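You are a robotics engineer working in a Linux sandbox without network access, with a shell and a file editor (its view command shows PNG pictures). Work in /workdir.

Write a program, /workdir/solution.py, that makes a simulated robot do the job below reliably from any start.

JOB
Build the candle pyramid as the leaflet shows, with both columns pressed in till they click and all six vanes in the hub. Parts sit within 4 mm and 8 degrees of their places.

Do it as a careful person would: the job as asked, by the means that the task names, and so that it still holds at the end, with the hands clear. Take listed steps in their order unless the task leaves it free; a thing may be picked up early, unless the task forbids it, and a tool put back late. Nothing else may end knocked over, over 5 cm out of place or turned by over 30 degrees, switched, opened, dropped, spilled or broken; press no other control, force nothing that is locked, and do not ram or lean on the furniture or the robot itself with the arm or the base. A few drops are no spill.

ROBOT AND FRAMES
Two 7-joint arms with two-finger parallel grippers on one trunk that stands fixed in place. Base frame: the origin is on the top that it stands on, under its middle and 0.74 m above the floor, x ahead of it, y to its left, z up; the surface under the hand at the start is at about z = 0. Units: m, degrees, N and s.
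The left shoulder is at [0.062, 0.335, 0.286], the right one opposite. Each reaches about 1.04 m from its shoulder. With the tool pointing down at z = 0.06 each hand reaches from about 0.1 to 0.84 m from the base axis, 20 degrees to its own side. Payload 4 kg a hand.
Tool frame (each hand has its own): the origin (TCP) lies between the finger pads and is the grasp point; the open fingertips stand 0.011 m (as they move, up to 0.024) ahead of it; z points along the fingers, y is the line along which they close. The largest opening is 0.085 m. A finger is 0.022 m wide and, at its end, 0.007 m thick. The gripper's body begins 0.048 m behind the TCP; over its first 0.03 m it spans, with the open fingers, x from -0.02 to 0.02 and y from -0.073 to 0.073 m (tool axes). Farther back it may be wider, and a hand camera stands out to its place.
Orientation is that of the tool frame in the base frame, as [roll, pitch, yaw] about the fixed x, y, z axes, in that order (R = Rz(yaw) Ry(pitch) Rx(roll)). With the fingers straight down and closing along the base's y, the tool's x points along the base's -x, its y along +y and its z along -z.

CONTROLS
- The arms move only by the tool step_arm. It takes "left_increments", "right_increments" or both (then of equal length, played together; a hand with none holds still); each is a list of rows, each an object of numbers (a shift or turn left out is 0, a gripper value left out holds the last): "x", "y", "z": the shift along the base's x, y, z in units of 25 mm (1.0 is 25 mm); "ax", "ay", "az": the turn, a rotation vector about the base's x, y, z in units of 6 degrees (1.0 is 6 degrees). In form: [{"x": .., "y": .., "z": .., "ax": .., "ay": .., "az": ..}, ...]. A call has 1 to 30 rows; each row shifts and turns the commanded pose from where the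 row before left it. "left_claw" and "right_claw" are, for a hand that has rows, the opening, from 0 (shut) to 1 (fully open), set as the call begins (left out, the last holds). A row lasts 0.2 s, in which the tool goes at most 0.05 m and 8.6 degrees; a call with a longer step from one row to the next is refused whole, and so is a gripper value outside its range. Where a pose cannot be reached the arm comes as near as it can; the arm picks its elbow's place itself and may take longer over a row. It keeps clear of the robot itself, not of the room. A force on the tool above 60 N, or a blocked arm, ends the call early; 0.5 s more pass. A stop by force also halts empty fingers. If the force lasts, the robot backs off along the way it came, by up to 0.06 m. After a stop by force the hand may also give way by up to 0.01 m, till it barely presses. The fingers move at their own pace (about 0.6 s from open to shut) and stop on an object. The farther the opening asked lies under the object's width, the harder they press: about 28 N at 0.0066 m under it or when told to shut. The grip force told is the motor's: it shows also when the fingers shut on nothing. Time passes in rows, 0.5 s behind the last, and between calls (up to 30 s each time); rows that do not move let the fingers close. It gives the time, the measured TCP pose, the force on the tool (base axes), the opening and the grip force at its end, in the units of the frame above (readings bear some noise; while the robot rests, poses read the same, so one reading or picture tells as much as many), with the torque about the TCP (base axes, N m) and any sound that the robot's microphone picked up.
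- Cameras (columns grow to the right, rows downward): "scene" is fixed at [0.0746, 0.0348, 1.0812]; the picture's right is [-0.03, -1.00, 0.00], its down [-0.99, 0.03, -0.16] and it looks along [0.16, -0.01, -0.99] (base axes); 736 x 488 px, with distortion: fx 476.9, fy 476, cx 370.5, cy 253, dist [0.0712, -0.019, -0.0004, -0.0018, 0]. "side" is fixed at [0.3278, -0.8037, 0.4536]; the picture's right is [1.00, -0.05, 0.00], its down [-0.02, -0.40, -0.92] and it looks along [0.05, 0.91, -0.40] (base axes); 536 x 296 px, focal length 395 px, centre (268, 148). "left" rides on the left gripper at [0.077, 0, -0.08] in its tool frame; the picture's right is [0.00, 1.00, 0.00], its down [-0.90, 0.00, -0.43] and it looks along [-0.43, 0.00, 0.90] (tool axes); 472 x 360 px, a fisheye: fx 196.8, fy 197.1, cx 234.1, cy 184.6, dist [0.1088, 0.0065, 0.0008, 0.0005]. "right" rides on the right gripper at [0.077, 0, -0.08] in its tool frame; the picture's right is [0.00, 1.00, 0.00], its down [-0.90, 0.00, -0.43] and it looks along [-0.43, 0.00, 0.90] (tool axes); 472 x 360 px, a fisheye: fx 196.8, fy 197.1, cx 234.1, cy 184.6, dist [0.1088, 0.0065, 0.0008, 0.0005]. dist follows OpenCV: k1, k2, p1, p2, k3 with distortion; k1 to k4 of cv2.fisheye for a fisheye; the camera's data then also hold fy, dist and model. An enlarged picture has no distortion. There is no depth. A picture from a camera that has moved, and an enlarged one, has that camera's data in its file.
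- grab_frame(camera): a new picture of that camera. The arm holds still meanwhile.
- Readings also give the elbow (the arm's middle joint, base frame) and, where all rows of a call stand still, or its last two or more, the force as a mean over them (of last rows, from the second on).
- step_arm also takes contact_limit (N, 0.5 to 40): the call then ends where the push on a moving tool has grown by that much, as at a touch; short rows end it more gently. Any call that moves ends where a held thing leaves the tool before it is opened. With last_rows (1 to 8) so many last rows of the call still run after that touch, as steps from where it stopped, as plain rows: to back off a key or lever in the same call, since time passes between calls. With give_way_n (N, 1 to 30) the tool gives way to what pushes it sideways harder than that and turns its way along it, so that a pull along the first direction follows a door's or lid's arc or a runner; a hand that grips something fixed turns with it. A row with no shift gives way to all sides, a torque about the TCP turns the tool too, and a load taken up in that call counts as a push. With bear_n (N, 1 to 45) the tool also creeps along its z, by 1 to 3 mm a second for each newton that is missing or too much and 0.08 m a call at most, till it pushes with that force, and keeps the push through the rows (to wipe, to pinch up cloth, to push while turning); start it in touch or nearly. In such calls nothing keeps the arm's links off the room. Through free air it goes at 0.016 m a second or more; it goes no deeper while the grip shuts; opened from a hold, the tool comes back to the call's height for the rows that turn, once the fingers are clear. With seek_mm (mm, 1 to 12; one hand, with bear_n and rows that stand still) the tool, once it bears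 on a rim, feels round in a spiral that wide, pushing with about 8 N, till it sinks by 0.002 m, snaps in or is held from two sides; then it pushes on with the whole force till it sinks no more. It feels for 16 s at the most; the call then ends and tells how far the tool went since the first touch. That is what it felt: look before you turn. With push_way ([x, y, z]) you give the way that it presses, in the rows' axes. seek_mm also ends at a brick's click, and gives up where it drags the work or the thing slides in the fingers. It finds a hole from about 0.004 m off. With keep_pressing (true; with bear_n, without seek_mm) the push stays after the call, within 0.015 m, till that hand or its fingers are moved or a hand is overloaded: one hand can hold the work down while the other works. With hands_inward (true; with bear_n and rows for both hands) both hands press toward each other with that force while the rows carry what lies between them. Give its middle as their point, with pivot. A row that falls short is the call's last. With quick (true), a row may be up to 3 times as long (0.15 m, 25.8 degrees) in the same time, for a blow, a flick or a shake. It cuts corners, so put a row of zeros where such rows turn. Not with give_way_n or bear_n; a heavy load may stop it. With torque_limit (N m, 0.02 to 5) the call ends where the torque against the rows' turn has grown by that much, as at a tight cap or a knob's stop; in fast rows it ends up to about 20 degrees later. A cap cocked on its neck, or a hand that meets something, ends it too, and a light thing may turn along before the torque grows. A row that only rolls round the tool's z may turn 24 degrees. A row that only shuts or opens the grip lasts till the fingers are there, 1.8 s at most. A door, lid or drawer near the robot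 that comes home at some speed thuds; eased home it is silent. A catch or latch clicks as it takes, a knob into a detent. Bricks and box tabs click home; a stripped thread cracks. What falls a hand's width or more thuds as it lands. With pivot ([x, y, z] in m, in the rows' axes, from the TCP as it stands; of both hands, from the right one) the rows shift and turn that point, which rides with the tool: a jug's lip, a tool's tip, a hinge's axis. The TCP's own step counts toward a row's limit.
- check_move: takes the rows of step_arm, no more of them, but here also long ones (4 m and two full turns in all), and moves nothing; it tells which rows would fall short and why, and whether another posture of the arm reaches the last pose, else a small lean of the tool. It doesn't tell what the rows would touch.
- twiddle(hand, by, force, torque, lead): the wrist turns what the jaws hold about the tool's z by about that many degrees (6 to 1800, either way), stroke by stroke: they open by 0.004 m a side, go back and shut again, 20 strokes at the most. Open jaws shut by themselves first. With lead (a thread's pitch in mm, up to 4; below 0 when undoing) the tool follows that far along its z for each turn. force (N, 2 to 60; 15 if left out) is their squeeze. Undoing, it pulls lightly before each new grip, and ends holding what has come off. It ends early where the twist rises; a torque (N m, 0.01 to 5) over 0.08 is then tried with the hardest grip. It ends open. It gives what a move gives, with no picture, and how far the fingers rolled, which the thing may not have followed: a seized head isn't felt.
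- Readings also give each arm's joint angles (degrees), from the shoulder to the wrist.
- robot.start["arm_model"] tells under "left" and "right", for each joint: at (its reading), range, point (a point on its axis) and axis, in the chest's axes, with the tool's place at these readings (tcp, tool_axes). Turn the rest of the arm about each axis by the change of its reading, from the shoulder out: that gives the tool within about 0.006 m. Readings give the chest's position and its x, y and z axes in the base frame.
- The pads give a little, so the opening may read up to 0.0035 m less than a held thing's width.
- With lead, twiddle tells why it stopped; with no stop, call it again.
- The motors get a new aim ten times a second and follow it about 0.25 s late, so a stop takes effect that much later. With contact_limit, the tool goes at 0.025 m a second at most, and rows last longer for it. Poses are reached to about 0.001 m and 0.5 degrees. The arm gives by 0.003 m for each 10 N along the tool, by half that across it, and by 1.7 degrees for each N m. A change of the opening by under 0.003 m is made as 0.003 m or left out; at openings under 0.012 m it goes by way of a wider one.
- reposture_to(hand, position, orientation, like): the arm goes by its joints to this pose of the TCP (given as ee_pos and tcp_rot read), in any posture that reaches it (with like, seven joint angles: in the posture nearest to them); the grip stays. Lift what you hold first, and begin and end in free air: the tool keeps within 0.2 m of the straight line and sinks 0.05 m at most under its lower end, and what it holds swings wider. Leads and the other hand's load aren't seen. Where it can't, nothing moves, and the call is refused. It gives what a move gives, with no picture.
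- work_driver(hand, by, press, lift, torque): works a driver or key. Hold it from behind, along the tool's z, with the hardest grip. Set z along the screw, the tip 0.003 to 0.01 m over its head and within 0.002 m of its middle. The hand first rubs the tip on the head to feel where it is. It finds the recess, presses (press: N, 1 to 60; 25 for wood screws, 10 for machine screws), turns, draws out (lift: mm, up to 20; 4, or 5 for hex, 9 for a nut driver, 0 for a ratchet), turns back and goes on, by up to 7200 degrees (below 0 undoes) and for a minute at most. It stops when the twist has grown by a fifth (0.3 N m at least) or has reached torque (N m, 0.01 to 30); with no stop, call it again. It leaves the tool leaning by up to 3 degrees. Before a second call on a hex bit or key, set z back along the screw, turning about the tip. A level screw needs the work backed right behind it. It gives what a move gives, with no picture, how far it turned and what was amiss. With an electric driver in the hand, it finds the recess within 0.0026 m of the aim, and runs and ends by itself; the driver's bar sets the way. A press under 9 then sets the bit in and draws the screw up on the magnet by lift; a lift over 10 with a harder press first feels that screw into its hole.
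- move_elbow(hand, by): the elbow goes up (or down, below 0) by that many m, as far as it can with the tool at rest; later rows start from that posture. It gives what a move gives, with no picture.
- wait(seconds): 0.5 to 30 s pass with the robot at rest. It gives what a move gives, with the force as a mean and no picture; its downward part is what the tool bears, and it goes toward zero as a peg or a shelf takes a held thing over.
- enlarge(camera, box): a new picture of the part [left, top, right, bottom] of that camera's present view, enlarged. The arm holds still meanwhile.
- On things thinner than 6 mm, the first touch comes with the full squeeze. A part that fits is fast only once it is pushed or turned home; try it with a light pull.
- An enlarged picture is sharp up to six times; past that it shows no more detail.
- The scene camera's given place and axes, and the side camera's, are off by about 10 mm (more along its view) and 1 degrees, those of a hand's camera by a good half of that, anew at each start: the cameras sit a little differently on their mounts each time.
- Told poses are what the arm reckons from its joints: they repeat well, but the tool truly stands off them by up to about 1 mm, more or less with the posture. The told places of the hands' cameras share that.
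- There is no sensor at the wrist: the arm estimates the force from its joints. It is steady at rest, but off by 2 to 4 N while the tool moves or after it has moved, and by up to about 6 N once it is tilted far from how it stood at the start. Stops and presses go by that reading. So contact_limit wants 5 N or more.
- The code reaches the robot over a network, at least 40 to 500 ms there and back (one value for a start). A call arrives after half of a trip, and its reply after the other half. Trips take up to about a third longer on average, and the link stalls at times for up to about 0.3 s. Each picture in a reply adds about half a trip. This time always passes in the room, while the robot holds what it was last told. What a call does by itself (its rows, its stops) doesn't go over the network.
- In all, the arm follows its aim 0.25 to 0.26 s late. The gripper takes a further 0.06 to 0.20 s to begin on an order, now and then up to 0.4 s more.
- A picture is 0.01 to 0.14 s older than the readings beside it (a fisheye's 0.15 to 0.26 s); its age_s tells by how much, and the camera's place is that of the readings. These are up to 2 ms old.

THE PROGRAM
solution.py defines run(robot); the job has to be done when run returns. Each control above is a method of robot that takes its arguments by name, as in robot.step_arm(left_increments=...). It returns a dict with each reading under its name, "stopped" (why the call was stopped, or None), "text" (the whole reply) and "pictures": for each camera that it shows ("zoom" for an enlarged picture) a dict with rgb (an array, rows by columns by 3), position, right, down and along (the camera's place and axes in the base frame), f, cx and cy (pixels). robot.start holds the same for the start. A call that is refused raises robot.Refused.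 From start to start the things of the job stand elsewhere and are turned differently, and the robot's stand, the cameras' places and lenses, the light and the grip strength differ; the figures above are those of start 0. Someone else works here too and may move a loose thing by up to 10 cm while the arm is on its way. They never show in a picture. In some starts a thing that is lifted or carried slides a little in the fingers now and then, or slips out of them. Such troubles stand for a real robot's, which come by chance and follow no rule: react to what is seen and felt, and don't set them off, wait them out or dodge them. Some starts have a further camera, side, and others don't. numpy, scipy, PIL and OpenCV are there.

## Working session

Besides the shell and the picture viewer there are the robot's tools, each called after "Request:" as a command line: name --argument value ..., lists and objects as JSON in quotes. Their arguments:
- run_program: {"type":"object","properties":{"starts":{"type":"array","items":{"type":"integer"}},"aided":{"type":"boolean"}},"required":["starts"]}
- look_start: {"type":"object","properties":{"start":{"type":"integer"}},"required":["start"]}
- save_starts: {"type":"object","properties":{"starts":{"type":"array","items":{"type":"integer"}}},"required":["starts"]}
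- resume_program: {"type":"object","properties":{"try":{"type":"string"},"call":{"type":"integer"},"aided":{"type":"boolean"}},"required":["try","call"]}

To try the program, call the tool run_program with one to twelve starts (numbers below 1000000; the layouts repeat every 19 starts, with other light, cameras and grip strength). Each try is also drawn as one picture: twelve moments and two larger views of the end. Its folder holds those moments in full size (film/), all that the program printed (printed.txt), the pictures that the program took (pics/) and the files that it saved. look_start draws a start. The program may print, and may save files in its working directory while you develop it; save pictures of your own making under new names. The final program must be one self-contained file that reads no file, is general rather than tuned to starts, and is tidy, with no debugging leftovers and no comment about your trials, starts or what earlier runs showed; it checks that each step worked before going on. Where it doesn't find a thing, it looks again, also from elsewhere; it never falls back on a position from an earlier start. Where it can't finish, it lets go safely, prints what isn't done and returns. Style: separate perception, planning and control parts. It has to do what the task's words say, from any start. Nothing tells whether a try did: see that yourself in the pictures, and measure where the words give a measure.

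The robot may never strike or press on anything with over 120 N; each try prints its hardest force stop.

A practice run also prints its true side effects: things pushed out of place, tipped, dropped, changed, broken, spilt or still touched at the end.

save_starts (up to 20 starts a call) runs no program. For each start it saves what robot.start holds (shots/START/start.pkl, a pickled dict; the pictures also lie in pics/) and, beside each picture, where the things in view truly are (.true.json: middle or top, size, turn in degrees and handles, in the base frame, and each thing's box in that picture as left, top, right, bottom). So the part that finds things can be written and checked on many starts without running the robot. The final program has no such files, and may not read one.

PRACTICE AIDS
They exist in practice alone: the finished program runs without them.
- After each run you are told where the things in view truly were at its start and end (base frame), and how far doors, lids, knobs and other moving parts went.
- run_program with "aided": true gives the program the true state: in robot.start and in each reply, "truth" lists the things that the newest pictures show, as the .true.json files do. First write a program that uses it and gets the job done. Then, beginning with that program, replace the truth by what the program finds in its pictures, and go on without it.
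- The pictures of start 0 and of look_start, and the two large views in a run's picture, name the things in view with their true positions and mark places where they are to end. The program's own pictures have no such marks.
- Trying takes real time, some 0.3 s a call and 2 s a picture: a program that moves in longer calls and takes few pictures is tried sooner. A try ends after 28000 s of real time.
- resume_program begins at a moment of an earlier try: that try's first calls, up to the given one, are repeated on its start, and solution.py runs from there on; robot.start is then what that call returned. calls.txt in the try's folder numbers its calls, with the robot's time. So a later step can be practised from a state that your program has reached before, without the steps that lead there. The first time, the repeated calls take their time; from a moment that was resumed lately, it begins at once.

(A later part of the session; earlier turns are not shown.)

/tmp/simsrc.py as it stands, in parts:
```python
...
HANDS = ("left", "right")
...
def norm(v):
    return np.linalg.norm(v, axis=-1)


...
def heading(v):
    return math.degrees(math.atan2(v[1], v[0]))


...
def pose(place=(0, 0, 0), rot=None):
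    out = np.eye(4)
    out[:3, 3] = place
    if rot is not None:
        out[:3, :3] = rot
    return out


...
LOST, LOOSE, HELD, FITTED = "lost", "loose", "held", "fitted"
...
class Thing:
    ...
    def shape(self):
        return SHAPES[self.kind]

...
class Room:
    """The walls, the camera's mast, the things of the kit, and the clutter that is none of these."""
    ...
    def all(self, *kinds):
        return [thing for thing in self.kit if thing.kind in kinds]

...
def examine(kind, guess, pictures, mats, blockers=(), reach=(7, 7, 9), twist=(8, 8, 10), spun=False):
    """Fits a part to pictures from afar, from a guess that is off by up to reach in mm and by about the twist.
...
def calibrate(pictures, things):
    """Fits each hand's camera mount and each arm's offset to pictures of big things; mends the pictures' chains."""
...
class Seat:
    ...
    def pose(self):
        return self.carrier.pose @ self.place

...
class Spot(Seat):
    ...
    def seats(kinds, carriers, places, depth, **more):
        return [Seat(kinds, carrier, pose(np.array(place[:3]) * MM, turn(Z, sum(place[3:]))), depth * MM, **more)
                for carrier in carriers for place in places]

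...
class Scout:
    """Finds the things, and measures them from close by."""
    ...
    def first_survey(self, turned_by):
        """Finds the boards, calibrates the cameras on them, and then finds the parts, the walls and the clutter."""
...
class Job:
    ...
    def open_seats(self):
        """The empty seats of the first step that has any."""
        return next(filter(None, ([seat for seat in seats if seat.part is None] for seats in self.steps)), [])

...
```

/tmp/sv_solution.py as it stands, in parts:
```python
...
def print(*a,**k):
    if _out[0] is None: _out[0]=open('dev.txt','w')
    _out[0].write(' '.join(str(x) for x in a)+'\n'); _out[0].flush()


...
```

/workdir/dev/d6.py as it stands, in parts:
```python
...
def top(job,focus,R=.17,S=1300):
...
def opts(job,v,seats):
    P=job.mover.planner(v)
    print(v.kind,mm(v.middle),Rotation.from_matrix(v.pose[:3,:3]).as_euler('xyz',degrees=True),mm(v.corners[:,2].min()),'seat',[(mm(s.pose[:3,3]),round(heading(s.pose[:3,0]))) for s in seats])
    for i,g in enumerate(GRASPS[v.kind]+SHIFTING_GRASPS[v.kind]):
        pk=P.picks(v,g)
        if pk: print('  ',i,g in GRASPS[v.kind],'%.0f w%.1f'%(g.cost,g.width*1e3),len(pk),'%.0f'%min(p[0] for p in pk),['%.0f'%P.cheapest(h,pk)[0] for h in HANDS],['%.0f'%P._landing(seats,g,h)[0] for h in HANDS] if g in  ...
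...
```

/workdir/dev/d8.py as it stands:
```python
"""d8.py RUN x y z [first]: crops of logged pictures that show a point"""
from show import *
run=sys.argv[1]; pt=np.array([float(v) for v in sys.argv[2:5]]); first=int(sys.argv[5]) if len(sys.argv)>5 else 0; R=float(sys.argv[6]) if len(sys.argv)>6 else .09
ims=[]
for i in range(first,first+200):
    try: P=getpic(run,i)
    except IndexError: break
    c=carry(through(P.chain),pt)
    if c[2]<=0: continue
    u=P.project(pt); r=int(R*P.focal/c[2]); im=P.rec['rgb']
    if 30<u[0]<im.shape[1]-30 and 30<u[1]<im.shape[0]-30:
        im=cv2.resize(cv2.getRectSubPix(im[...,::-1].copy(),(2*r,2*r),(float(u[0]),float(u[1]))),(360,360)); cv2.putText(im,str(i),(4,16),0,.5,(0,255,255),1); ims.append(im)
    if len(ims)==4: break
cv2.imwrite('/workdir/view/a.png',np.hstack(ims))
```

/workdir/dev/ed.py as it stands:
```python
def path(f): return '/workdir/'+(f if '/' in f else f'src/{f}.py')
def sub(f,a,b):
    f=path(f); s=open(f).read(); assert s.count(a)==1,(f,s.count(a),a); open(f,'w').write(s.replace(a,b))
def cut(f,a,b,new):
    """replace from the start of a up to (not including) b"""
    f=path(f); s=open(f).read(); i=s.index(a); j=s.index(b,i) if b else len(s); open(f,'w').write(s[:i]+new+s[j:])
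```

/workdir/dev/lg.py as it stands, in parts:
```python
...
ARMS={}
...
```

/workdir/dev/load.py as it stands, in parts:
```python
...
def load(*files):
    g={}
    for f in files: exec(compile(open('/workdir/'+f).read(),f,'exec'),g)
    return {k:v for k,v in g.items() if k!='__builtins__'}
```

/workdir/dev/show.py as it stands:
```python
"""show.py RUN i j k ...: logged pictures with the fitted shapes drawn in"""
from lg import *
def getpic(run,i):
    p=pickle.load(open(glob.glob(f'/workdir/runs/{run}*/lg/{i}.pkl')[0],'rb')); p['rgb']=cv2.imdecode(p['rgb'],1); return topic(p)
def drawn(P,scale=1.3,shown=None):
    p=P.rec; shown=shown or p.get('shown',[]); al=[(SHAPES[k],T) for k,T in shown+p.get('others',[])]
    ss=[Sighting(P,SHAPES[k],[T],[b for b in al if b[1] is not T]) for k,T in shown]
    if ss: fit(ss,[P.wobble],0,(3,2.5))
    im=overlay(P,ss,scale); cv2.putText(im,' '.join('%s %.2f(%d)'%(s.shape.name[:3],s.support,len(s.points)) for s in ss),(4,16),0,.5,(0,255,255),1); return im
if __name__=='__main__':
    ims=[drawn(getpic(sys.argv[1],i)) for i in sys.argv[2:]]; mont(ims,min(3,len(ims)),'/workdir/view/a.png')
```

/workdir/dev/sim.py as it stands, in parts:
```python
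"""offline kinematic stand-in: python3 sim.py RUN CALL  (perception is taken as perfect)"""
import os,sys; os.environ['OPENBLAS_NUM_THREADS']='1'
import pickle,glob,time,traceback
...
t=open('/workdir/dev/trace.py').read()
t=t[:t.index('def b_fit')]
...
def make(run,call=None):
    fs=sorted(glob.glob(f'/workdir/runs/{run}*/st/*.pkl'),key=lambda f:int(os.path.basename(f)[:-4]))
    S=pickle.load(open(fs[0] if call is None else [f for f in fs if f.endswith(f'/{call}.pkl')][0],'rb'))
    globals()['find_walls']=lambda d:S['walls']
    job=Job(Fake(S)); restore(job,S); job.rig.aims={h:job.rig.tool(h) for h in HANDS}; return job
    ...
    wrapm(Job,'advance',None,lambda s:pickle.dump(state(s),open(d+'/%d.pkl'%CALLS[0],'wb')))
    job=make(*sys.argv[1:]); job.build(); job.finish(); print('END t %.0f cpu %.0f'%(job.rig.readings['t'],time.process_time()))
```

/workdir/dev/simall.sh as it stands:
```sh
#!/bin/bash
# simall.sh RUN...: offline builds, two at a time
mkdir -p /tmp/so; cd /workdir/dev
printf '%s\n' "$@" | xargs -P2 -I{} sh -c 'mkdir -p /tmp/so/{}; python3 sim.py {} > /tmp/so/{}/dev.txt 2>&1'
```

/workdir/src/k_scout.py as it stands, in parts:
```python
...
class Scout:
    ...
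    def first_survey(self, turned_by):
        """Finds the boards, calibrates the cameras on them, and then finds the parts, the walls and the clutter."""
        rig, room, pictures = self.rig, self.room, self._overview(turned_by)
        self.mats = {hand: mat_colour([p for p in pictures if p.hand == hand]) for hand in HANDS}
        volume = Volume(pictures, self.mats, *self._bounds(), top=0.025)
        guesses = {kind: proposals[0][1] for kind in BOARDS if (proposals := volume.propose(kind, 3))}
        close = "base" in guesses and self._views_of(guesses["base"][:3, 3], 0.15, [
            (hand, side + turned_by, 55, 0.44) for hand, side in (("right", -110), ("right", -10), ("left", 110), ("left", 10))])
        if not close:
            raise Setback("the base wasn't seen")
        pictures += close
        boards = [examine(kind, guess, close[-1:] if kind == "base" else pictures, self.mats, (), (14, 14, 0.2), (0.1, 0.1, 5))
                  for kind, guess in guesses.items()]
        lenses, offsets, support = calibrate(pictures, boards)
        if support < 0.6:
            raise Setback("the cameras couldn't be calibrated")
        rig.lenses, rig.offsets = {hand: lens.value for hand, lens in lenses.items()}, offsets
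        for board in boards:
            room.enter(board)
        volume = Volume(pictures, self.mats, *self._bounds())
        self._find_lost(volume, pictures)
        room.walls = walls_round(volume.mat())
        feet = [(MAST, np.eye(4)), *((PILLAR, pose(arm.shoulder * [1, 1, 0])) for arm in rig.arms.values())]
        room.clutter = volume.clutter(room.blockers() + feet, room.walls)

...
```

```bash
cd /workdir/dev && python3 show.py 017_start22 29 30 31 39 44 47; cat ../src/d_fit.py | sed -n '1,233p'
```

```text
# ======================================================================================================================
# Perception 1: fitting shapes to the edges in pictures
# ======================================================================================================================

GLARE, SEEN = 0.8, 0.38


class Unknown:
    """A pose to be estimated. Its doubt is given as shifts in mm and turns in degrees, in its parent's axes."""

    def __init__(self, value, shift, twist):
        self.value, self.prior = value.copy(), value.copy()
        doubt = np.concatenate([np.broadcast_to(shift, 3) * MM, np.radians(np.broadcast_to(twist, 3))])
        self.weight = np.kron(np.eye(2), value[:3, :3]) / doubt[:, None]
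        self.spread = np.linalg.inv(self.weight.T @ self.weight)

    def keep(self):
        """Makes what the last fit found the prior of the next one, with a little doubt added."""
        doubt = np.repeat([0.15 * MM, math.radians(0.03)], 3)
        self.prior, self.weight = self.value, np.linalg.cholesky(np.linalg.inv(self.spread + np.diag(doubt ** 2))).T


def through(chain):
    """The product of a chain of poses and unknowns."""
    out = np.eye(4)
    for link in chain:
        out = out @ (link.value if isinstance(link, Unknown) else link)
    return out


class Picture:
    """A picture without distortion; its chain takes points of the base frame into the camera's frame.

    The chain's first link is the camera's wobble. The cover is the robot's own parts, as (shape, pose).
    """

    GRAIN = 100

    def __init__(self, data, chain, hand, cover=()):
        self.chain, self.hand, self.cover = chain, hand, list(cover)
        self.focal, self.centre = data["f"], np.array([data["cx"], data["cy"]])
        self.size = np.array(data["rgb"].shape[1::-1])
        self.smooth = cv2.GaussianBlur(data["rgb"].astype(np.int16) * self.GRAIN, (0, 0), 0.9)

    @property
    def wobble(self):
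        return self.chain[0]

    @property
    def camera(self):
        return inverse(through(self.chain))

    def pixels(self, seen):
        """Where points of the camera's frame lie in the picture."""
        return self.focal * seen[..., :2] / np.maximum(seen[..., 2:], 1e-3) + self.centre

    def project(self, points):
        return self.pixels(carry(through(self.chain), points))

    def shows(self, pixels, border=3):
        return ((pixels > border) & (pixels < self.size - 1 - border)).all(-1)

    def sample(self, pixels, image=None):
        grid = pixels.astype(np.float32)
        return cv2.remap(self.smooth if image is None else image, grid[..., 0], grid[..., 1], cv2.INTER_LINEAR,
                         borderMode=cv2.BORDER_REPLICATE) / np.float32(self.GRAIN)

    def flow(self):
        """Each pixel's edge as its doubled angle's cosine and sine, faded where it is weak, and its brightening."""
        image = cv2.GaussianBlur(self.smooth / np.float32(self.GRAIN), (0, 0), 0.9)
        gx, gy = (cv2.Sobel(image, cv2.CV_32F, *d) / 8 for d in ((1, 0), (0, 1)))
        xx, yy, xy = (gx * gx).sum(2), (gy * gy).sum(2), (gx * gy).sum(2)
        fade = 1 / (xx + yy + 6 * np.median(xx + yy) + 6)
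        root = np.sqrt(fade / 3)
        flow = np.dstack([(xx - yy) * fade, 2 * xy * fade, gx.sum(2) * root, gy.sum(2) * root])
        return (flow * self.GRAIN).round().astype(np.int8)

    def covered(self):
        """A mask of what the robot's own parts hide."""
        mask = np.zeros(self.size[::-1], np.uint8)
        for shape, where in self.cover:
            for solid in shape.solids:
                seen = carry(through(self.chain) @ where, solid.corners)
                if (seen[:, 2] > 0.01).sum() > 2:
                    cv2.fillConvexPoly(mask, cv2.convexHull(self.pixels(seen[seen[:, 2] > 0.01]).astype(np.int32)), 1)
        return cv2.dilate(mask, np.ones((9, 9), np.uint8)) > 0


class Sighting:
    """A shape in a picture. The chain places it in the base frame; blockers are (shape, pose) that may hide it."""

    def __init__(self, picture, shape, chain, blockers=()):
        self.picture, self.shape, self.chain = picture, shape, picture.chain + list(chain)
        eye, middle = picture.camera[:3, 3], carry(through(chain), shape.middle)[None]
        self.blockers = [(other, where) for other, where in [*picture.cover, *blockers] if len(
            near_rays(eye, middle, carry(where, other.middle), other.radius + shape.radius + 0.02))]
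        self.offset = np.zeros(2)
        self.points = self.normals = self.targets = np.zeros((0, 3))
        self.support = 0.0

    def trace(self, spacing=4.0):
        """Chooses the edge points that the picture should show."""
        shape, picture, to_camera = self.shape, self.picture, through(self.chain)
        eye = inverse(to_camera)[:3, 3]
        index, kinds = shape.candidates(eye)
        seen = carry(to_camera, shape.points[index])
        pixels = picture.pixels(seen)
        keep = np.flatnonzero(picture.shows(pixels + self.offset) & (seen[:, 2] > 0.02))
        cells = (pixels[keep] // spacing).astype(int) @ [1, 4096] * 64 + shape.owner[index[keep]]
        keep = keep[np.unique(cells, return_index=True)[1]]
        keep = keep[~shape.hides(eye, shape.points[index[keep]], -0.04 * MM)]
        camera = picture.camera
        for other, where in self.blockers:
            to_other = inverse(where) @ camera
            keep = keep[~other.hides(to_other[:3, 3], carry(to_other, seen[keep]), 0.7 * MM)]
        self.index, self.kinds, self.pixels = index[keep], kinds[keep], pixels[keep]
        self.points = shape.points[self.index]
        along, outward = (picture.pixels(carry(to_camera, self.points + 1e-4 * way[self.index])) - self.pixels
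                          for way in (shape.tangents, shape.outward))
        normals = unit(along[:, ::-1] * [1, -1])
        self.normals = normals * np.where((normals * outward).sum(1) < 0, -1, 1)[:, None]
        self.depth = np.median(seen[keep, 2]) if len(keep) else 1.0
        return len(keep)

    def agreement(self, shifts):
        """For each shift in pixels, how well the picture's edges lie along the shape's, from 0 to 1."""
        step = max(1, len(self.points) // 160)
        pixels, (nx, ny), kinds = self.pixels[::step], self.normals[::step].T, self.kinds[::step]
        flow = self.picture.sample(pixels[None] + shifts[:, None], self.picture.flow.astype(np.int16))
        along = np.maximum(flow[..., 0] * (nx * nx - ny * ny) + flow[..., 1] * 2 * nx * ny, 0) ** 2
        along *= (kinds != RIM) | (flow[..., 2] * nx + flow[..., 3] * ny > 0)
        weights = np.where(kinds == CREASE, 0.4, 1.0)
        return along @ weights / weights.sum()

    def slide(self, reach):
        """Finds the shift in the picture, of up to reach in metres, at which the edges agree best."""
        self.offset = np.zeros(2)
        if self.trace() < 12:
            return 0.0
        radius = min(reach * self.picture.focal / self.depth, 150)
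        steps = np.arange(-(radius // 2.5), radius // 2.5 + 1) * 2.5
        shifts = np.stack(np.meshgrid(steps, steps), -1).reshape(-1, 2)
        shifts = shifts[norm(shifts) <= radius + 1]
        scores = self.agreement(shifts) * (1 - 0.15 * (norm(shifts) / max(radius, 1)) ** 2)
        self.offset = shifts[scores.argmax()]
        return scores.max()

    def match(self, reach):
        """Looks along each edge point's normal, reach pixels either way, for the picture's edge."""
        if self.trace() < 12:
            self.points, self.support = self.points[:0], 0.0
            return
        steps = np.arange(-reach - 1, reach + 1.01, 0.5)
        starts, tangents = self.pixels + self.offset, self.normals[:, ::-1] * [1, -1]
        lines = starts[:, None] + steps[None, :, None] * self.normals[:, None]
        colours = sum(self.picture.sample(lines + k * tangents[:, None]) for k in (-1.5, 0, 1.5)) / 3
        change = colours[:, 2:] - colours[:, :-2]
        strength = norm(change) * ((self.kinds != RIM)[:, None] | (change.sum(2) > 0))
        peaks = (strength[:, 1:-1] >= strength[:, :-2]) & (strength[:, 1:-1] > strength[:, 2:])
        merit = peaks * np.sqrt(strength[:, 1:-1]) * np.exp(-0.5 * (steps[2:-2] / (0.7 * reach)) ** 2)
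        best, rows = merit.argmax(1) + 1, np.arange(len(starts))
        before, top, after = (strength[rows, best + k] for k in (-1, 0, 1))
        found = steps[best + 1] + 0.25 * (after - before) / np.maximum(2 * top - before - after, 1e-6)
        self.weights = (merit.max(1) > 0) * top ** 4 / (top ** 4 + 7.0 ** 4) * np.where(self.kinds == CREASE, 0.5, 1)
        self.targets = starts + np.clip(found, -reach, reach)[:, None] * self.normals
        self.offset = np.zeros(2)

    def errors(self):
        """How far each edge point is off its match, in pixels, and the derivatives by each unknown of the chain."""
        seen = carry(through(self.chain), self.points)
        errors = ((self.picture.pixels(seen) - self.targets) * self.normals).sum(1)
        flat = (self.normals * seen[:, :2]).sum(1) / seen[:, 2]
        slope = np.column_stack([self.normals, -flat]) * self.picture.focal / seen[:, 2:]
        derivatives = []
        for k, link in enumerate(self.chain):
            if isinstance(link, Unknown):
                local = slope @ through(self.chain[:k + 1])[:3, :3]
                arms = carry(through(self.chain[k + 1:]), self.points)
                derivatives.append((link, np.hstack([local, np.cross(arms, local)])))
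        return errors, derivatives


def fit(sightings, unknowns, reach=0.0, rounds=(7, 5, 3.5, 2.5, 2.5)):
    """Moves the unknowns till the shapes lie on the pictures' edges, from up to reach off; gives the mean support.

    Glare may swell or shrink a whole outline by about GLARE pixels, which says nothing about how far off it is.
    """
    columns = {id(unknown): slice(6 * k, 6 * k + 6) for k, unknown in enumerate(unknowns)}
    if reach:
        for sighting in sightings:
            sighting.slide(reach)
    for pixels in rounds:
        for sighting in sightings:
            sighting.match(pixels)
        for scale in (None, 0.4 * pixels, 0.3 * pixels, 0.3 * pixels):
            normal, pull = np.zeros((6 * len(unknowns),) * 2), np.zeros(6 * len(unknowns))
            for unknown in unknowns:
                at, information = columns[id(unknown)], unknown.weight.T @ unknown.weight
                normal[at, at] += information
                pull[at] += information @ difference(unknown.prior, unknown.value)
            for sighting in (s for s in sightings if len(s.points)):
                errors, derivatives = sighting.errors()
                if scale is None and pixels != rounds[0]:
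                    scale = 0.4 * pixels
                weights = sighting.weights / (1 + (errors / (scale or 1e3)) ** 2) ** 2
                weights = weights * 50 / (len(errors) + 50) / (0.22 * pixels) ** 2
                jacobian = np.zeros((len(errors), len(pull)))
                for unknown, derivative in derivatives:
                    if id(unknown) in columns:
                        jacobian[:, columns[id(unknown)]] += derivative
                outline = weights * (sighting.kinds == OUTLINE)
                swell, firmness = jacobian.T @ outline, outline.sum() + 1 / GLARE ** 2
                normal += jacobian.T @ (weights[:, None] * jacobian) - np.outer(swell, swell) / firmness
                pull += jacobian.T @ (weights * errors) - swell * (outline @ errors) / firmness
            spread = np.linalg.inv(normal)
            step = -spread @ pull
            for unknown in unknowns:
                at = columns[id(unknown)]
                unknown.value, unknown.spread = nudged(unknown.value, step[at]), spread[at, at]
    for sighting in (s for s in sightings if len(s.points)):
        close = np.abs(sighting.errors()[0]) < 1.2
        worth = np.where(sighting.kinds == CREASE, 0.5, 1)
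        sighting.support = float(sighting.weights @ close / worth.sum())
    return support_of(sightings)


def support_of(sightings):
    """The share of the edges in view on which the pictures had an edge at the last fit."""
    counts = np.array([len(s.points) for s in sightings])
    return float(counts @ [s.support for s in sightings] / max(counts.sum(), 1))
```

View /workdir/view/a.png

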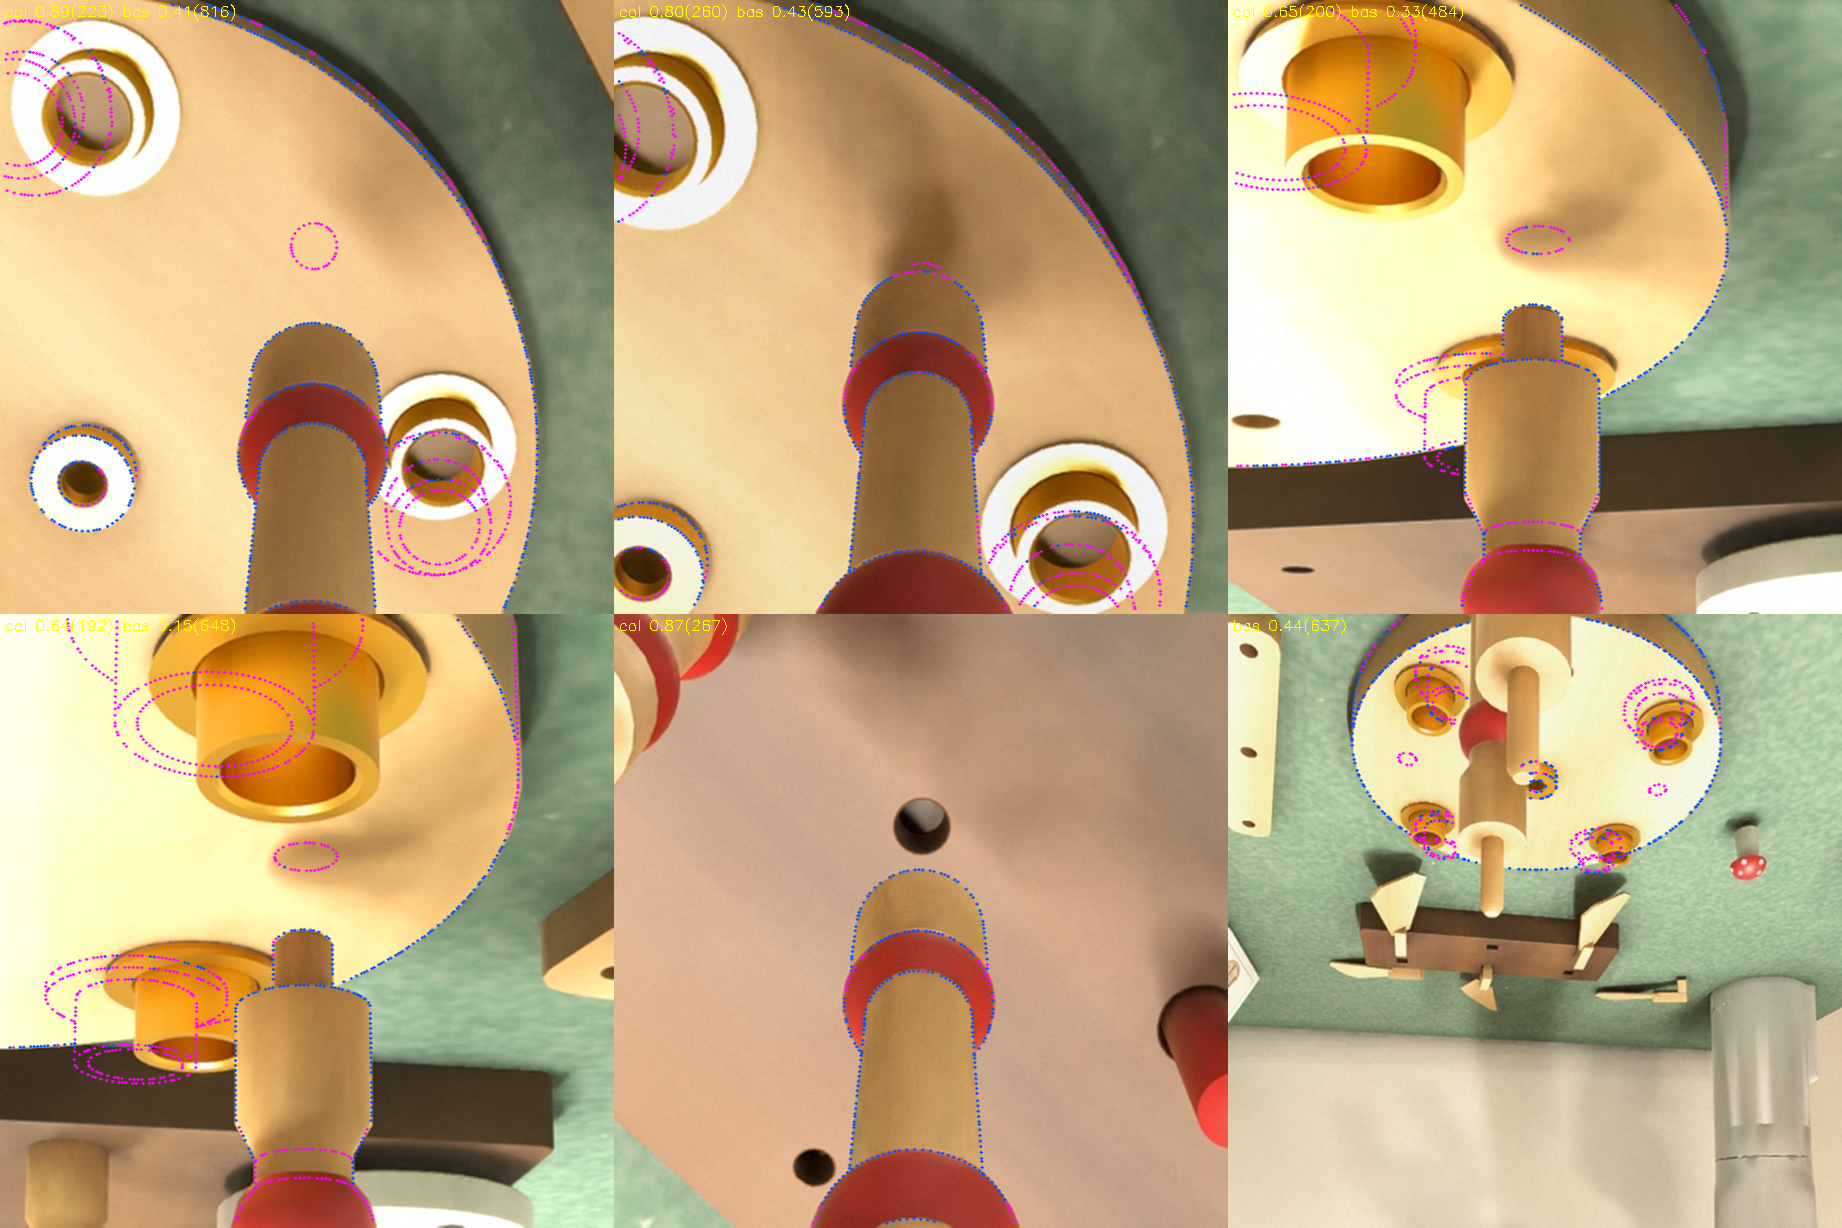

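```bash
cd /workdir/dev && cat > e9.py <<'E'
from ed import *
cut('k_scout','''        boards = [examine(kind, guess, close[-1:]''','''        if support < 0.6''','''        for views_of_base in (close[-1:], close):
            boards = [examine(kind, guess, views_of_base if kind == "base" else pictures, self.mats, (), (14, 14, 0.2),
                              (0.1, 0.1, 5)) for kind, guess in guesses.items()]
            lenses, offsets, support = calibrate(pictures, boards)
            guesses = {board.kind: board.pose for board in boards}
''')
E
python3 e9.py; cat > rp.py <<'E'
"""rp.py RUN...: replays the first survey on its logged pictures"""
import os; os.environ['OPENBLAS_NUM_THREADS']='1'
from show import *
import time,types
def replay(run):
    S=pickle.load(open(sorted(glob.glob(f'/workdir/runs/{run}/st/*.pkl'),key=lambda f:int(os.path.basename(f)[:-4]))[0],'rb'))
    pics=[]
    for i in range(40):
        try: P=getpic(run,i)
        except IndexError: break
        if P.rec['call']<=S['call']: pics.append(P)
    over=[p for p in pics if p.rec['box'][2]-p.rec['box'][0]==150 and p.rec['box'][3]-p.rec['box'][1]==125]; close=[p for p in pics if p not in over]
    room=Room(S['walls']); rig=types.SimpleNamespace(arms=ARMS); sc=Scout(rig,room,None)
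    sc._overview=lambda t:list(over); sc._views_of=lambda *a:list(close); t=time.process_time(); sc.first_survey(0)
    old=S['kit'][0][0]; b=room.kit[0]
    print(run,len(over),len(close),'base %.0f -> %.1f'%(heading(old[:3,0]),heading(b.pose[:3,0])),'lens',[round(1e3*norm(rig.lenses[h][:3,3]-S['lenses'][h][:3,3]),2) for h in HANDS],'lost',[t.kind for t in room.lost],' '.join('%s%.0f'%(t.kind[:2],100*t.score) for t in room.things if t.score<.8 or t is b),'%.0f s'%(time.process_time()-t),flush=True)
    return sc,pics
if __name__=='__main__':
    for run in sys.argv[1:]: replay(run)
E
python3 rp.py 017_start22 018_start{28,30,32,34,36}; python3 sm.py /tmp/so/01 | cut -c1-400
```

```text
017_start22 24 4 base 0 -> 90.1 lens [np.float64(0.19), np.float64(0.3)] lost [] ba90 tr68 tr67 30 s
018_start28 24 4 base 90 -> 90.0 lens [np.float64(0.11), np.float64(0.1)] lost [] ba90 tr76 tr74 30 s
018_start30 24 4 base 91 -> 91.5 lens [np.float64(0.4), np.float64(0.46)] lost [] ba90 tr79 tr69 32 s
018_start32 24 4 base 93 -> 92.5 lens [np.float64(0.15), np.float64(0.06)] lost [] ba89 tr73 tr73 29 s
018_start34 24 4 base 90 -> 90.1 lens [np.float64(0.11), np.float64(0.08)] lost ['tree'] ba90 tr72 31 s
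018_start36 24 4 base -4 -> 89.9 lens [np.float64(0.15), np.float64(0.17)] lost [] ba89 tr72 tr69 29 s
017_start19: colR colR turR treR !turR toaL !turL treR canR canR canR canR barR knoL knoL hubL vanL vanR vanL vanL vanR vanL 
   The pyramid is built. 
   END t 1086 cpu 88
017_start20: colR colR turR treR !turL toaR !turL treR canR canR canR canR barL knoL knoR hubL vanR vanL vanR vanL vanL >vanR vanL 
   The pyramid is built. 
   END t 1163 cpu 126
017_start21: colR colR turR treL !turR toaR !turR treR canR canR canR canR barL knoL knoR hubR vanR vanR vanL vanR vanL vanL 
   The pyramid is built. 
   END t 1016 cpu 89
017_start22: 
017_start23: colR colR turR toaL !turL treR !turR treL canR canR canR canR barL knoR knoL hubL vanR vanR vanL vanR vanL vanL 
   The pyramid is built. 
   END t 1096 cpu 84
017_start24: 
```

```bash
cd /workdir/dev; sed -n '/^PLAN t.* c615 /,/^SURVEY.* c680/p' ../runs/017_start26/dev.txt | cut -c1-170 | head -50; grep -A14 "^INSPECT.*c408" ../runs/017_start26/dev.txt | head -12;  python3 sm.py /tmp/so/01 | cut -c1-300 | tail -n +10
```

```text
PLAN t1115 c615 vane [158.6 150.    6.6] lean 32 left Seat cost 10/114 tilt 32 side -9 cpu 140
 confirm 0.89 [-0.4 -0.4 -0. ] 0.2 pic 169
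 picked t1142 c625 opening 7.9
 meas l sup 0.46 0.74 0.81 part [ 6.1  0.1  2.5  0.3 -4.6 -0. ] guide [-0.9  0.   0.3 -0.  -1.2  0. ] off [ 1.5 -7.1 83.9] 3.4 pic 170
 watch True t1152 c629 side -83 (own 107) elev 4 dist 0.28 cpu 1.0
 meas lr sup 0.30 0.79 0.80 part [ 5.1  0.3 -8.1 -0.4 -1.4 -0.4] guide [ 0.2 -0.3  0.3  0.1  0.7 -0.6] off [ 2.1 -4.9 15.6] 2.2 pic 171
 watch True t1167 c636 side -141 (own 106) elev 27 dist 0.29 cpu 1.4
 meas lr sup 0.18 0.71 0.71 part [ 0.5  0.  -1.   0.5  7.6  0.1] guide [ 0.2  0.2 -0.  -0.1  0.  -0.1] off [-0.1 -0.2 23.1] 7.6 pic 173
 watch True t1189 c643 side -41 (own 106) elev 26 dist 0.29 cpu 3.1
 meas lr sup 0.31 0.79 0.78 part [ 0.2  0.4 -0.1  0.5  0.4 -0.4] guide [ 0.  -0.  -0.2  0.1  0.   0.2] off [ 0.2  0.2 24.2] 1.0 pic 175
 meas lr sup 0.60 0.00 0.00 part [-0.3 -0.  -0.8 -0.1 -3.1  0. ] guide [0. 0. 0. 0. 0. 0.] off [ 0.9  0.5 69.3] 3.1 pic 177
 LOSE vane loose [200.9 232.4   9.4]
Setback: the vane and its seat weren't seen well.
 park right True t1210 c654
 park left True t1228 c663
 LOSE tree fitted [326.2 114.   52.2]
INSPECT t1231 c665 pics 179 .. 182 cpu 159
    column [ 0.2  0.  -0.1 -0.   0.1  0. ] 0.89 
    column [-0.  -0.  -0.2 -0.1  0.1 -0. ] 0.88 
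    turntable [-0.1 -0.2 -0.1 -0.1  0.   0. ] 0.67 
    tree [2.7 0.4 0.2 0.1 0.1 0. ] 0.82 
    toadstool [-1.6 -2.5  0.4 -0.7  0.  -0. ] 0.95 
    candle [ 0.2 -0.1  0.1 -0.1  0.2  0. ] 0.98 
    candle [-0.6  0.4  0.2  0.7 -0.1  0. ] 0.97 
    candle [-0.3 -0.3  0.5 -0.3 -0.2  0. ] 0.96 
    candle [ 0.   0.3  0.2 -0.1  0.2  0. ] 0.92 
    bar [-0.6  0.5 -0.7  0.3  0.1  0. ] 0.90 
    knob [ 0.2 -0.2  0.9  0.7 -0.5  0. ] 0.98 
    knob [ 0.2 -0.5  1.3  0.8 -0.  -0. ] 0.97 
    hub [ 0.5  0.6  0.8 -0.1 -0.1 -0. ] 0.98 
    vane [-0.3  0.1  0.7 -0.   3.1  0.4] 0.88 
    vane [-0.4  0.2  1.  -0.1  2.7  0.3] 0.81 
SURVEY t1254 c671 lost ['tree'] ba53 ho45 ra33 tu67 hu98 ba90 co89 co88 va91 va93 va93 va88 va81 va88 ca92 ca96 ca98 ca97 tr82 to95 kn98 kn97 cpu 162
SURVEY t1281 c680 lost ['tree'] ba53 ho45 ra33 tu67 hu98 ba90 co89 co88 va91 va93 va93 va88 va81 va88 ca92 ca96 ca98 ca97 tr82 to95 kn98 kn97 cpu 166
INSPECT t768 c408 pics 110 .. 113 cpu 107
    column [ 0.1 -0.  -0.6 -0.   0.1  0. ] 0.89 
    column [-0.1 -0.  -0.6  0.   0.1 -0. ] 0.89 
    turntable [ 0.1 -0.4 -0.1 -0.1  0.   0. ] 0.88 
    tree [ 1.   0.1 -0.1 -0.2  0.2  0. ] 0.82 
    toadstool [-0.7 -1.2  0.3 -0.5 -0.1  0. ] 0.92 
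    tree [ 1.1  0.8 -0.  -0.4 -0.2 -0. ] 0.76 
    candle [ 0.2  0.1  0.   0.2  0.3 -0. ] 0.95 
    candle [-0.1  0.4  0.2  0.7 -0.5  0. ] 0.97 
    candle [-0.3 -0.1  0.4  0.1 -0.2  0. ] 0.98 
    candle [ 0.   0.5  0.6  0.5  0.3 -0. ] 0.95 

017_start22: colR colR turR toaL !turR treR !turR treR canR canR canR canR barL knoL knoR hubR vanR vanL vanL vanL vanL >vanR vanL 
   The pyramid is built. 
   END t 1159 cpu 137
017_start23: colR colR turR toaL !turL treR !turR treL canR canR canR canR barL knoR knoL hubL vanR vanR vanL vanR vanL vanL 
   The pyramid is built. 
   END t 1096 cpu 84
017_start24: colL colL turL treL !turL toaL !turL treL canL canL canR canR barL knoL knoL hubL vanR vanR vanL vanL vanL vanL 
   The pyramid is built. 
   END t 1178 cpu 104
017_start25: colR colR turR !turR toaR !turR treL !turR >treR treR canR canR canR canR barR knoL knoR hubL vanR vanR vanL vanR vanL vanL 
   The pyramid is built. 
   END t 1147 cpu 108
017_start26: colR colL turL toaL !turL treL !turL treL canR canR canR canR barL knoL knoL hubL vanL vanL vanL vanL vanL >vanR vanL 
   The pyramid is built. 
   END t 1097 cpu 103
018_start27: colR colR turR toaR !turL treL !turL treR canR canR canR canR barL knoL knoR hubL vanR vanL vanR vanL vanL >vanR vanR 
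   The pyramid is built. 
   END t 1152 cpu 108
018_start28: colR colR turR treL !turL treR !turR toaR canR canR canR canR barR knoL knoR hubL vanL vanL >vanR vanL vanR vanL vanL 
   The pyramid is built. 
   END t 1117 cpu 129
018_start29: colR colR turR treR !turR treL !turL toaR canR canR canR canR barL knoL knoR hubL vanR vanL vanL vanL >vanR vanL >vanL vanL 
   The pyramid is built. 
   END t 1144 cpu 152
018_start30: colR colR turR treL !turL treR !turL toaL canR canR canR canR barL knoL knoR hubL vanL >vanL vanR vanR vanL >vanL vanL 
   [c503 no vane could be taken.] 
   [c503 no vane could be taken.] 
   [c503 no vane could be taken.] 
   [c503 no vane could be taken.] 
   [c503 no vane could be taken.] 
   [c503 no vane could be taken.] 
   [c503 no vane could be taken.] 
   [c503 no vane could be taken.] 
   [c503 no vane could be taken.] 
   [c503 no vane could be taken.] 
   Not fitted: 1 vane 
   END t 1123 cpu 848
018_start31: colL colL turL toaL !turL treL !turL treL canR canR canL canR barL knoL knoR hubL vanL vanR vanL vanL >vanL vanL 
   [c488 the left hand found no way to the vane.] vanL >vanL vanL 
   The pyramid is built. 
   END t 1227 cpu 147
018_start32: colR colR turR toaR !turR treR !turR 
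   [c155 no tree or toadstool could be taken.] 
   [c155 no tree or toadstool could be taken.] 
   [c155 no tree or toadstool could be taken.] 
   [c155 no tree or toadstool could be taken.] 
   [c155 no tree or toadstool could be taken.] 
   [c155 no tree or toadstool could be taken.] 
   [c155 no tree or toadstool could be taken.] 
   [c155 no tree or toadstool could be taken.] 
   [c155 no tree or toadstool could be taken.] 
   [c155 no tree or toadstool could be taken.] 
   Not fitted: 1 tree or toadstool, 4 candle, 1 bar, 2 knob, 1 hub, 6 vane 
   END t 331 cpu 98
018_start33: 
018_start35: colR colR turR treR !turR toaR !turR treL canR canR canR canR barR knoL knoL hubL vanL vanR vanR vanR vanL >vanR vanR 
   The pyramid is built. 
   END t 1100 cpu 138
018_start36: colL colL turL treR !turL toaR !turL treR canL canL canL canL >barL barL knoL knoL hubL vanR vanL vanL vanL vanL >vanL vanL 
   The pyramid is built. 
   END t 1234 cpu 137
018_start37: colR colR turR treR !turR toaR !turR >treR treR canR canR canR canR barL knoL knoR hubR vanL vanR vanR vanR vanL vanL 
   The pyramid is built. 
   END t 1082 cpu 127
```

```bash
cd /workdir/dev && python3 show.py 017_start26 170 171 172 174 176 177 && python3 -c "
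import cv2; a=cv2.imread('/workdir/view/a.png'); cv2.imwrite('/workdir/view/a.png',cv2.resize(a,None,fx=.75,fy=.75,interpolation=cv2.INTER_AREA))"; tail -5 /tmp/so/018_start33/dev.txt | cut -c1-200; ps aux | grep sim.py | head -3
```

```text
agent     5966  0.0  0.0   3660  2384 ?        S    14:57   0:00 xargs -P2 -I{} sh -c mkdir -p /tmp/so/{}; python3 sim.py {} > /tmp/so/{}/dev.txt 2>&1
agent     6064  0.0  0.1   5260  4200 ?        S    15:13   0:00 sh -c mkdir -p /tmp/so/018_start33; python3 sim.py 018_start33 > /tmp/so/018_start33/dev.txt 2>&1
```

View /workdir/view/a.png

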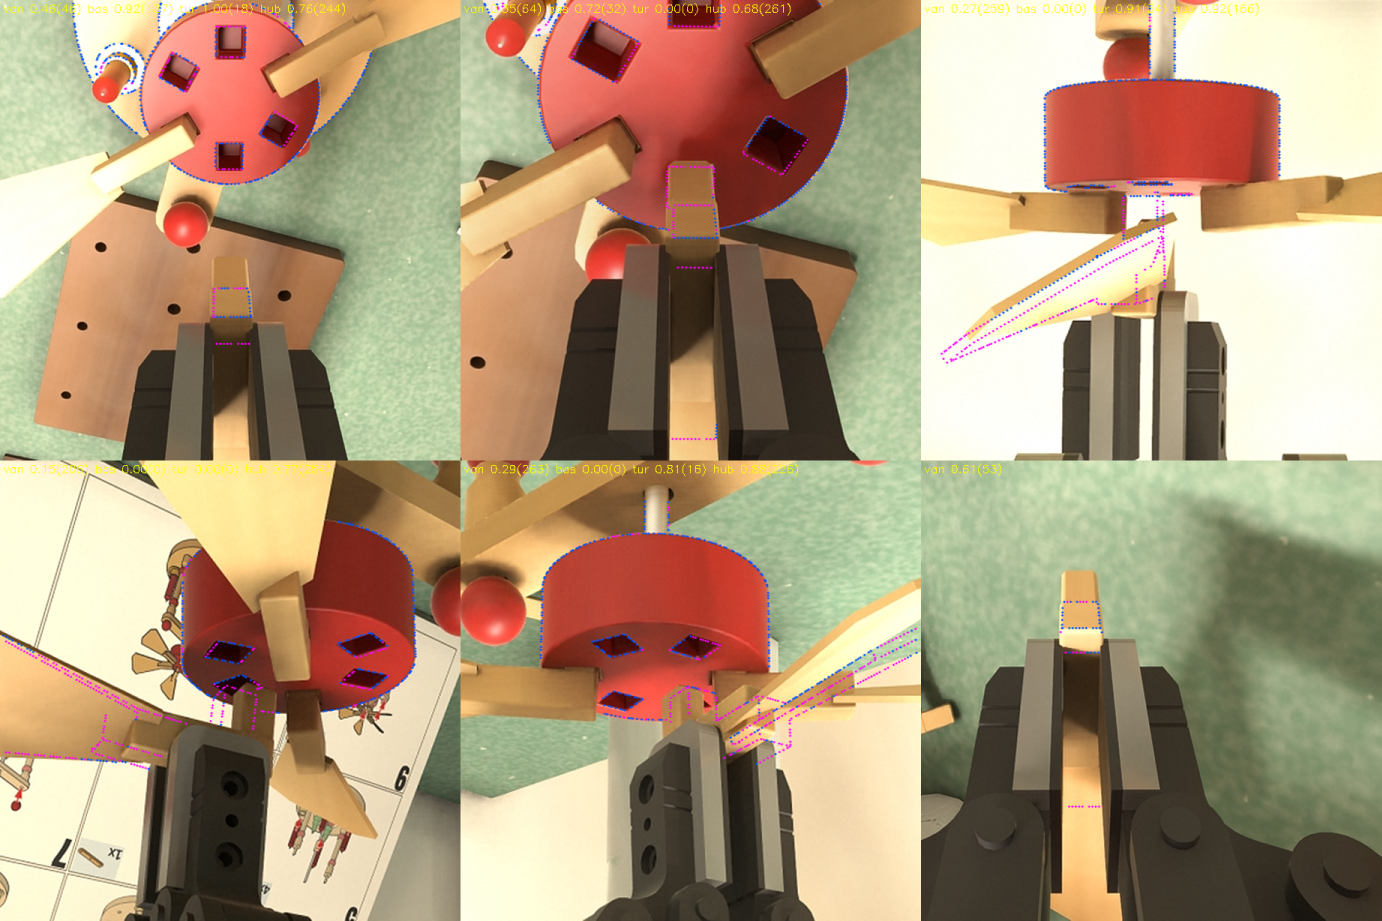

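```bash
cd /workdir/dev && pkill -f sim.py; ls ../runs/sim_018_start33/st | sed 's/.pkl//' | sort -n | tail -2; sed -i 's/python3 sim.py/python3 -u sim.py/' simall.sh; sed -i 's/^    job=make(\*sys.argv\[1:\]); job.build()/    Job.PATIENCE=3; job=make(*sys.argv[1:]); job.build()/' sim.py; cat > d11.py <<'E'
from d6 import *
ims=[]
for r in sys.argv[1:]:
    c=max(int(os.path.basename(f)[:-4]) for f in glob.glob(f'/workdir/runs/sim_{r}/st/*.pkl'))
    job=make('sim_'+r,c); seats=job.open_seats(); print('==',r,c)
    for v in [t for t in job.room.all(*seats[0].kinds) if t.state==LOOSE][:1]:
        opts(job,v,seats); ims.append(top(job,v,.2,1100))
cv2.imwrite('/workdir/view/a.png',np.hstack(ims))
E
python3 d11.py 018_start{30,32,33} 2>&1 | cut -c1-200
```

```text
451
472
== 018_start30 523
vane [303.4 357.1  21.6] [-0.712  5.098 85.718] 10.9 seat [(array([231.2,  56.2, 199.7]), 136)]
== 018_start32 164
tree [422.5 -66.    8.8] [-179.993   77.745   38.654] 0.0 seat [(array([317.5,   5.1,  25.7]), -57)]
== 018_start33 472
vane [410.6  76.1   8.6] [135.283   0.652  -2.167] 0.0 seat [(array([ 323.4, -110.9,  199.6]), -120)]
```

View /workdir/view/a.png

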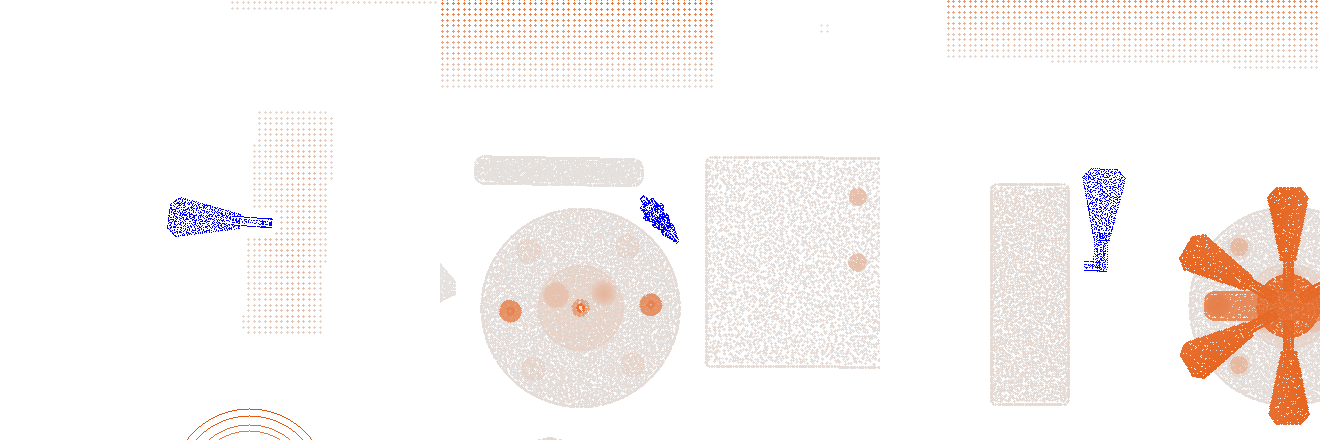

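```bash
cd /workdir/dev && python3 d8.py 018_start30 .303 .31 .01 0 .13 && cp ../view/a.png /tmp/1.png && python3 d8.py 018_start32 .422 -.066 .01 0 .05 && cp ../view/a.png /tmp/2.png && python3 d8.py 018_start33 .41 .076 .01 0 .07 && cp ../view/a.png /tmp/3.png && python3 d8.py 018_start34 .162 .011 .025 0 .05 && python3 -c "
import cv2,numpy as np
ims=[cv2.imread(f) for f in ('/tmp/1.png','/tmp/2.png','/tmp/3.png','/workdir/view/a.png')]
ims=[np.pad(i,((0,0),(0,1440-i.shape[1]),(0,0))) for i in ims]
cv2.imwrite('/workdir/view/a.png',cv2.resize(np.vstack(ims),None,fx=.75,fy=.75,interpolation=cv2.INTER_AREA))"
```

```text
(no output)
```

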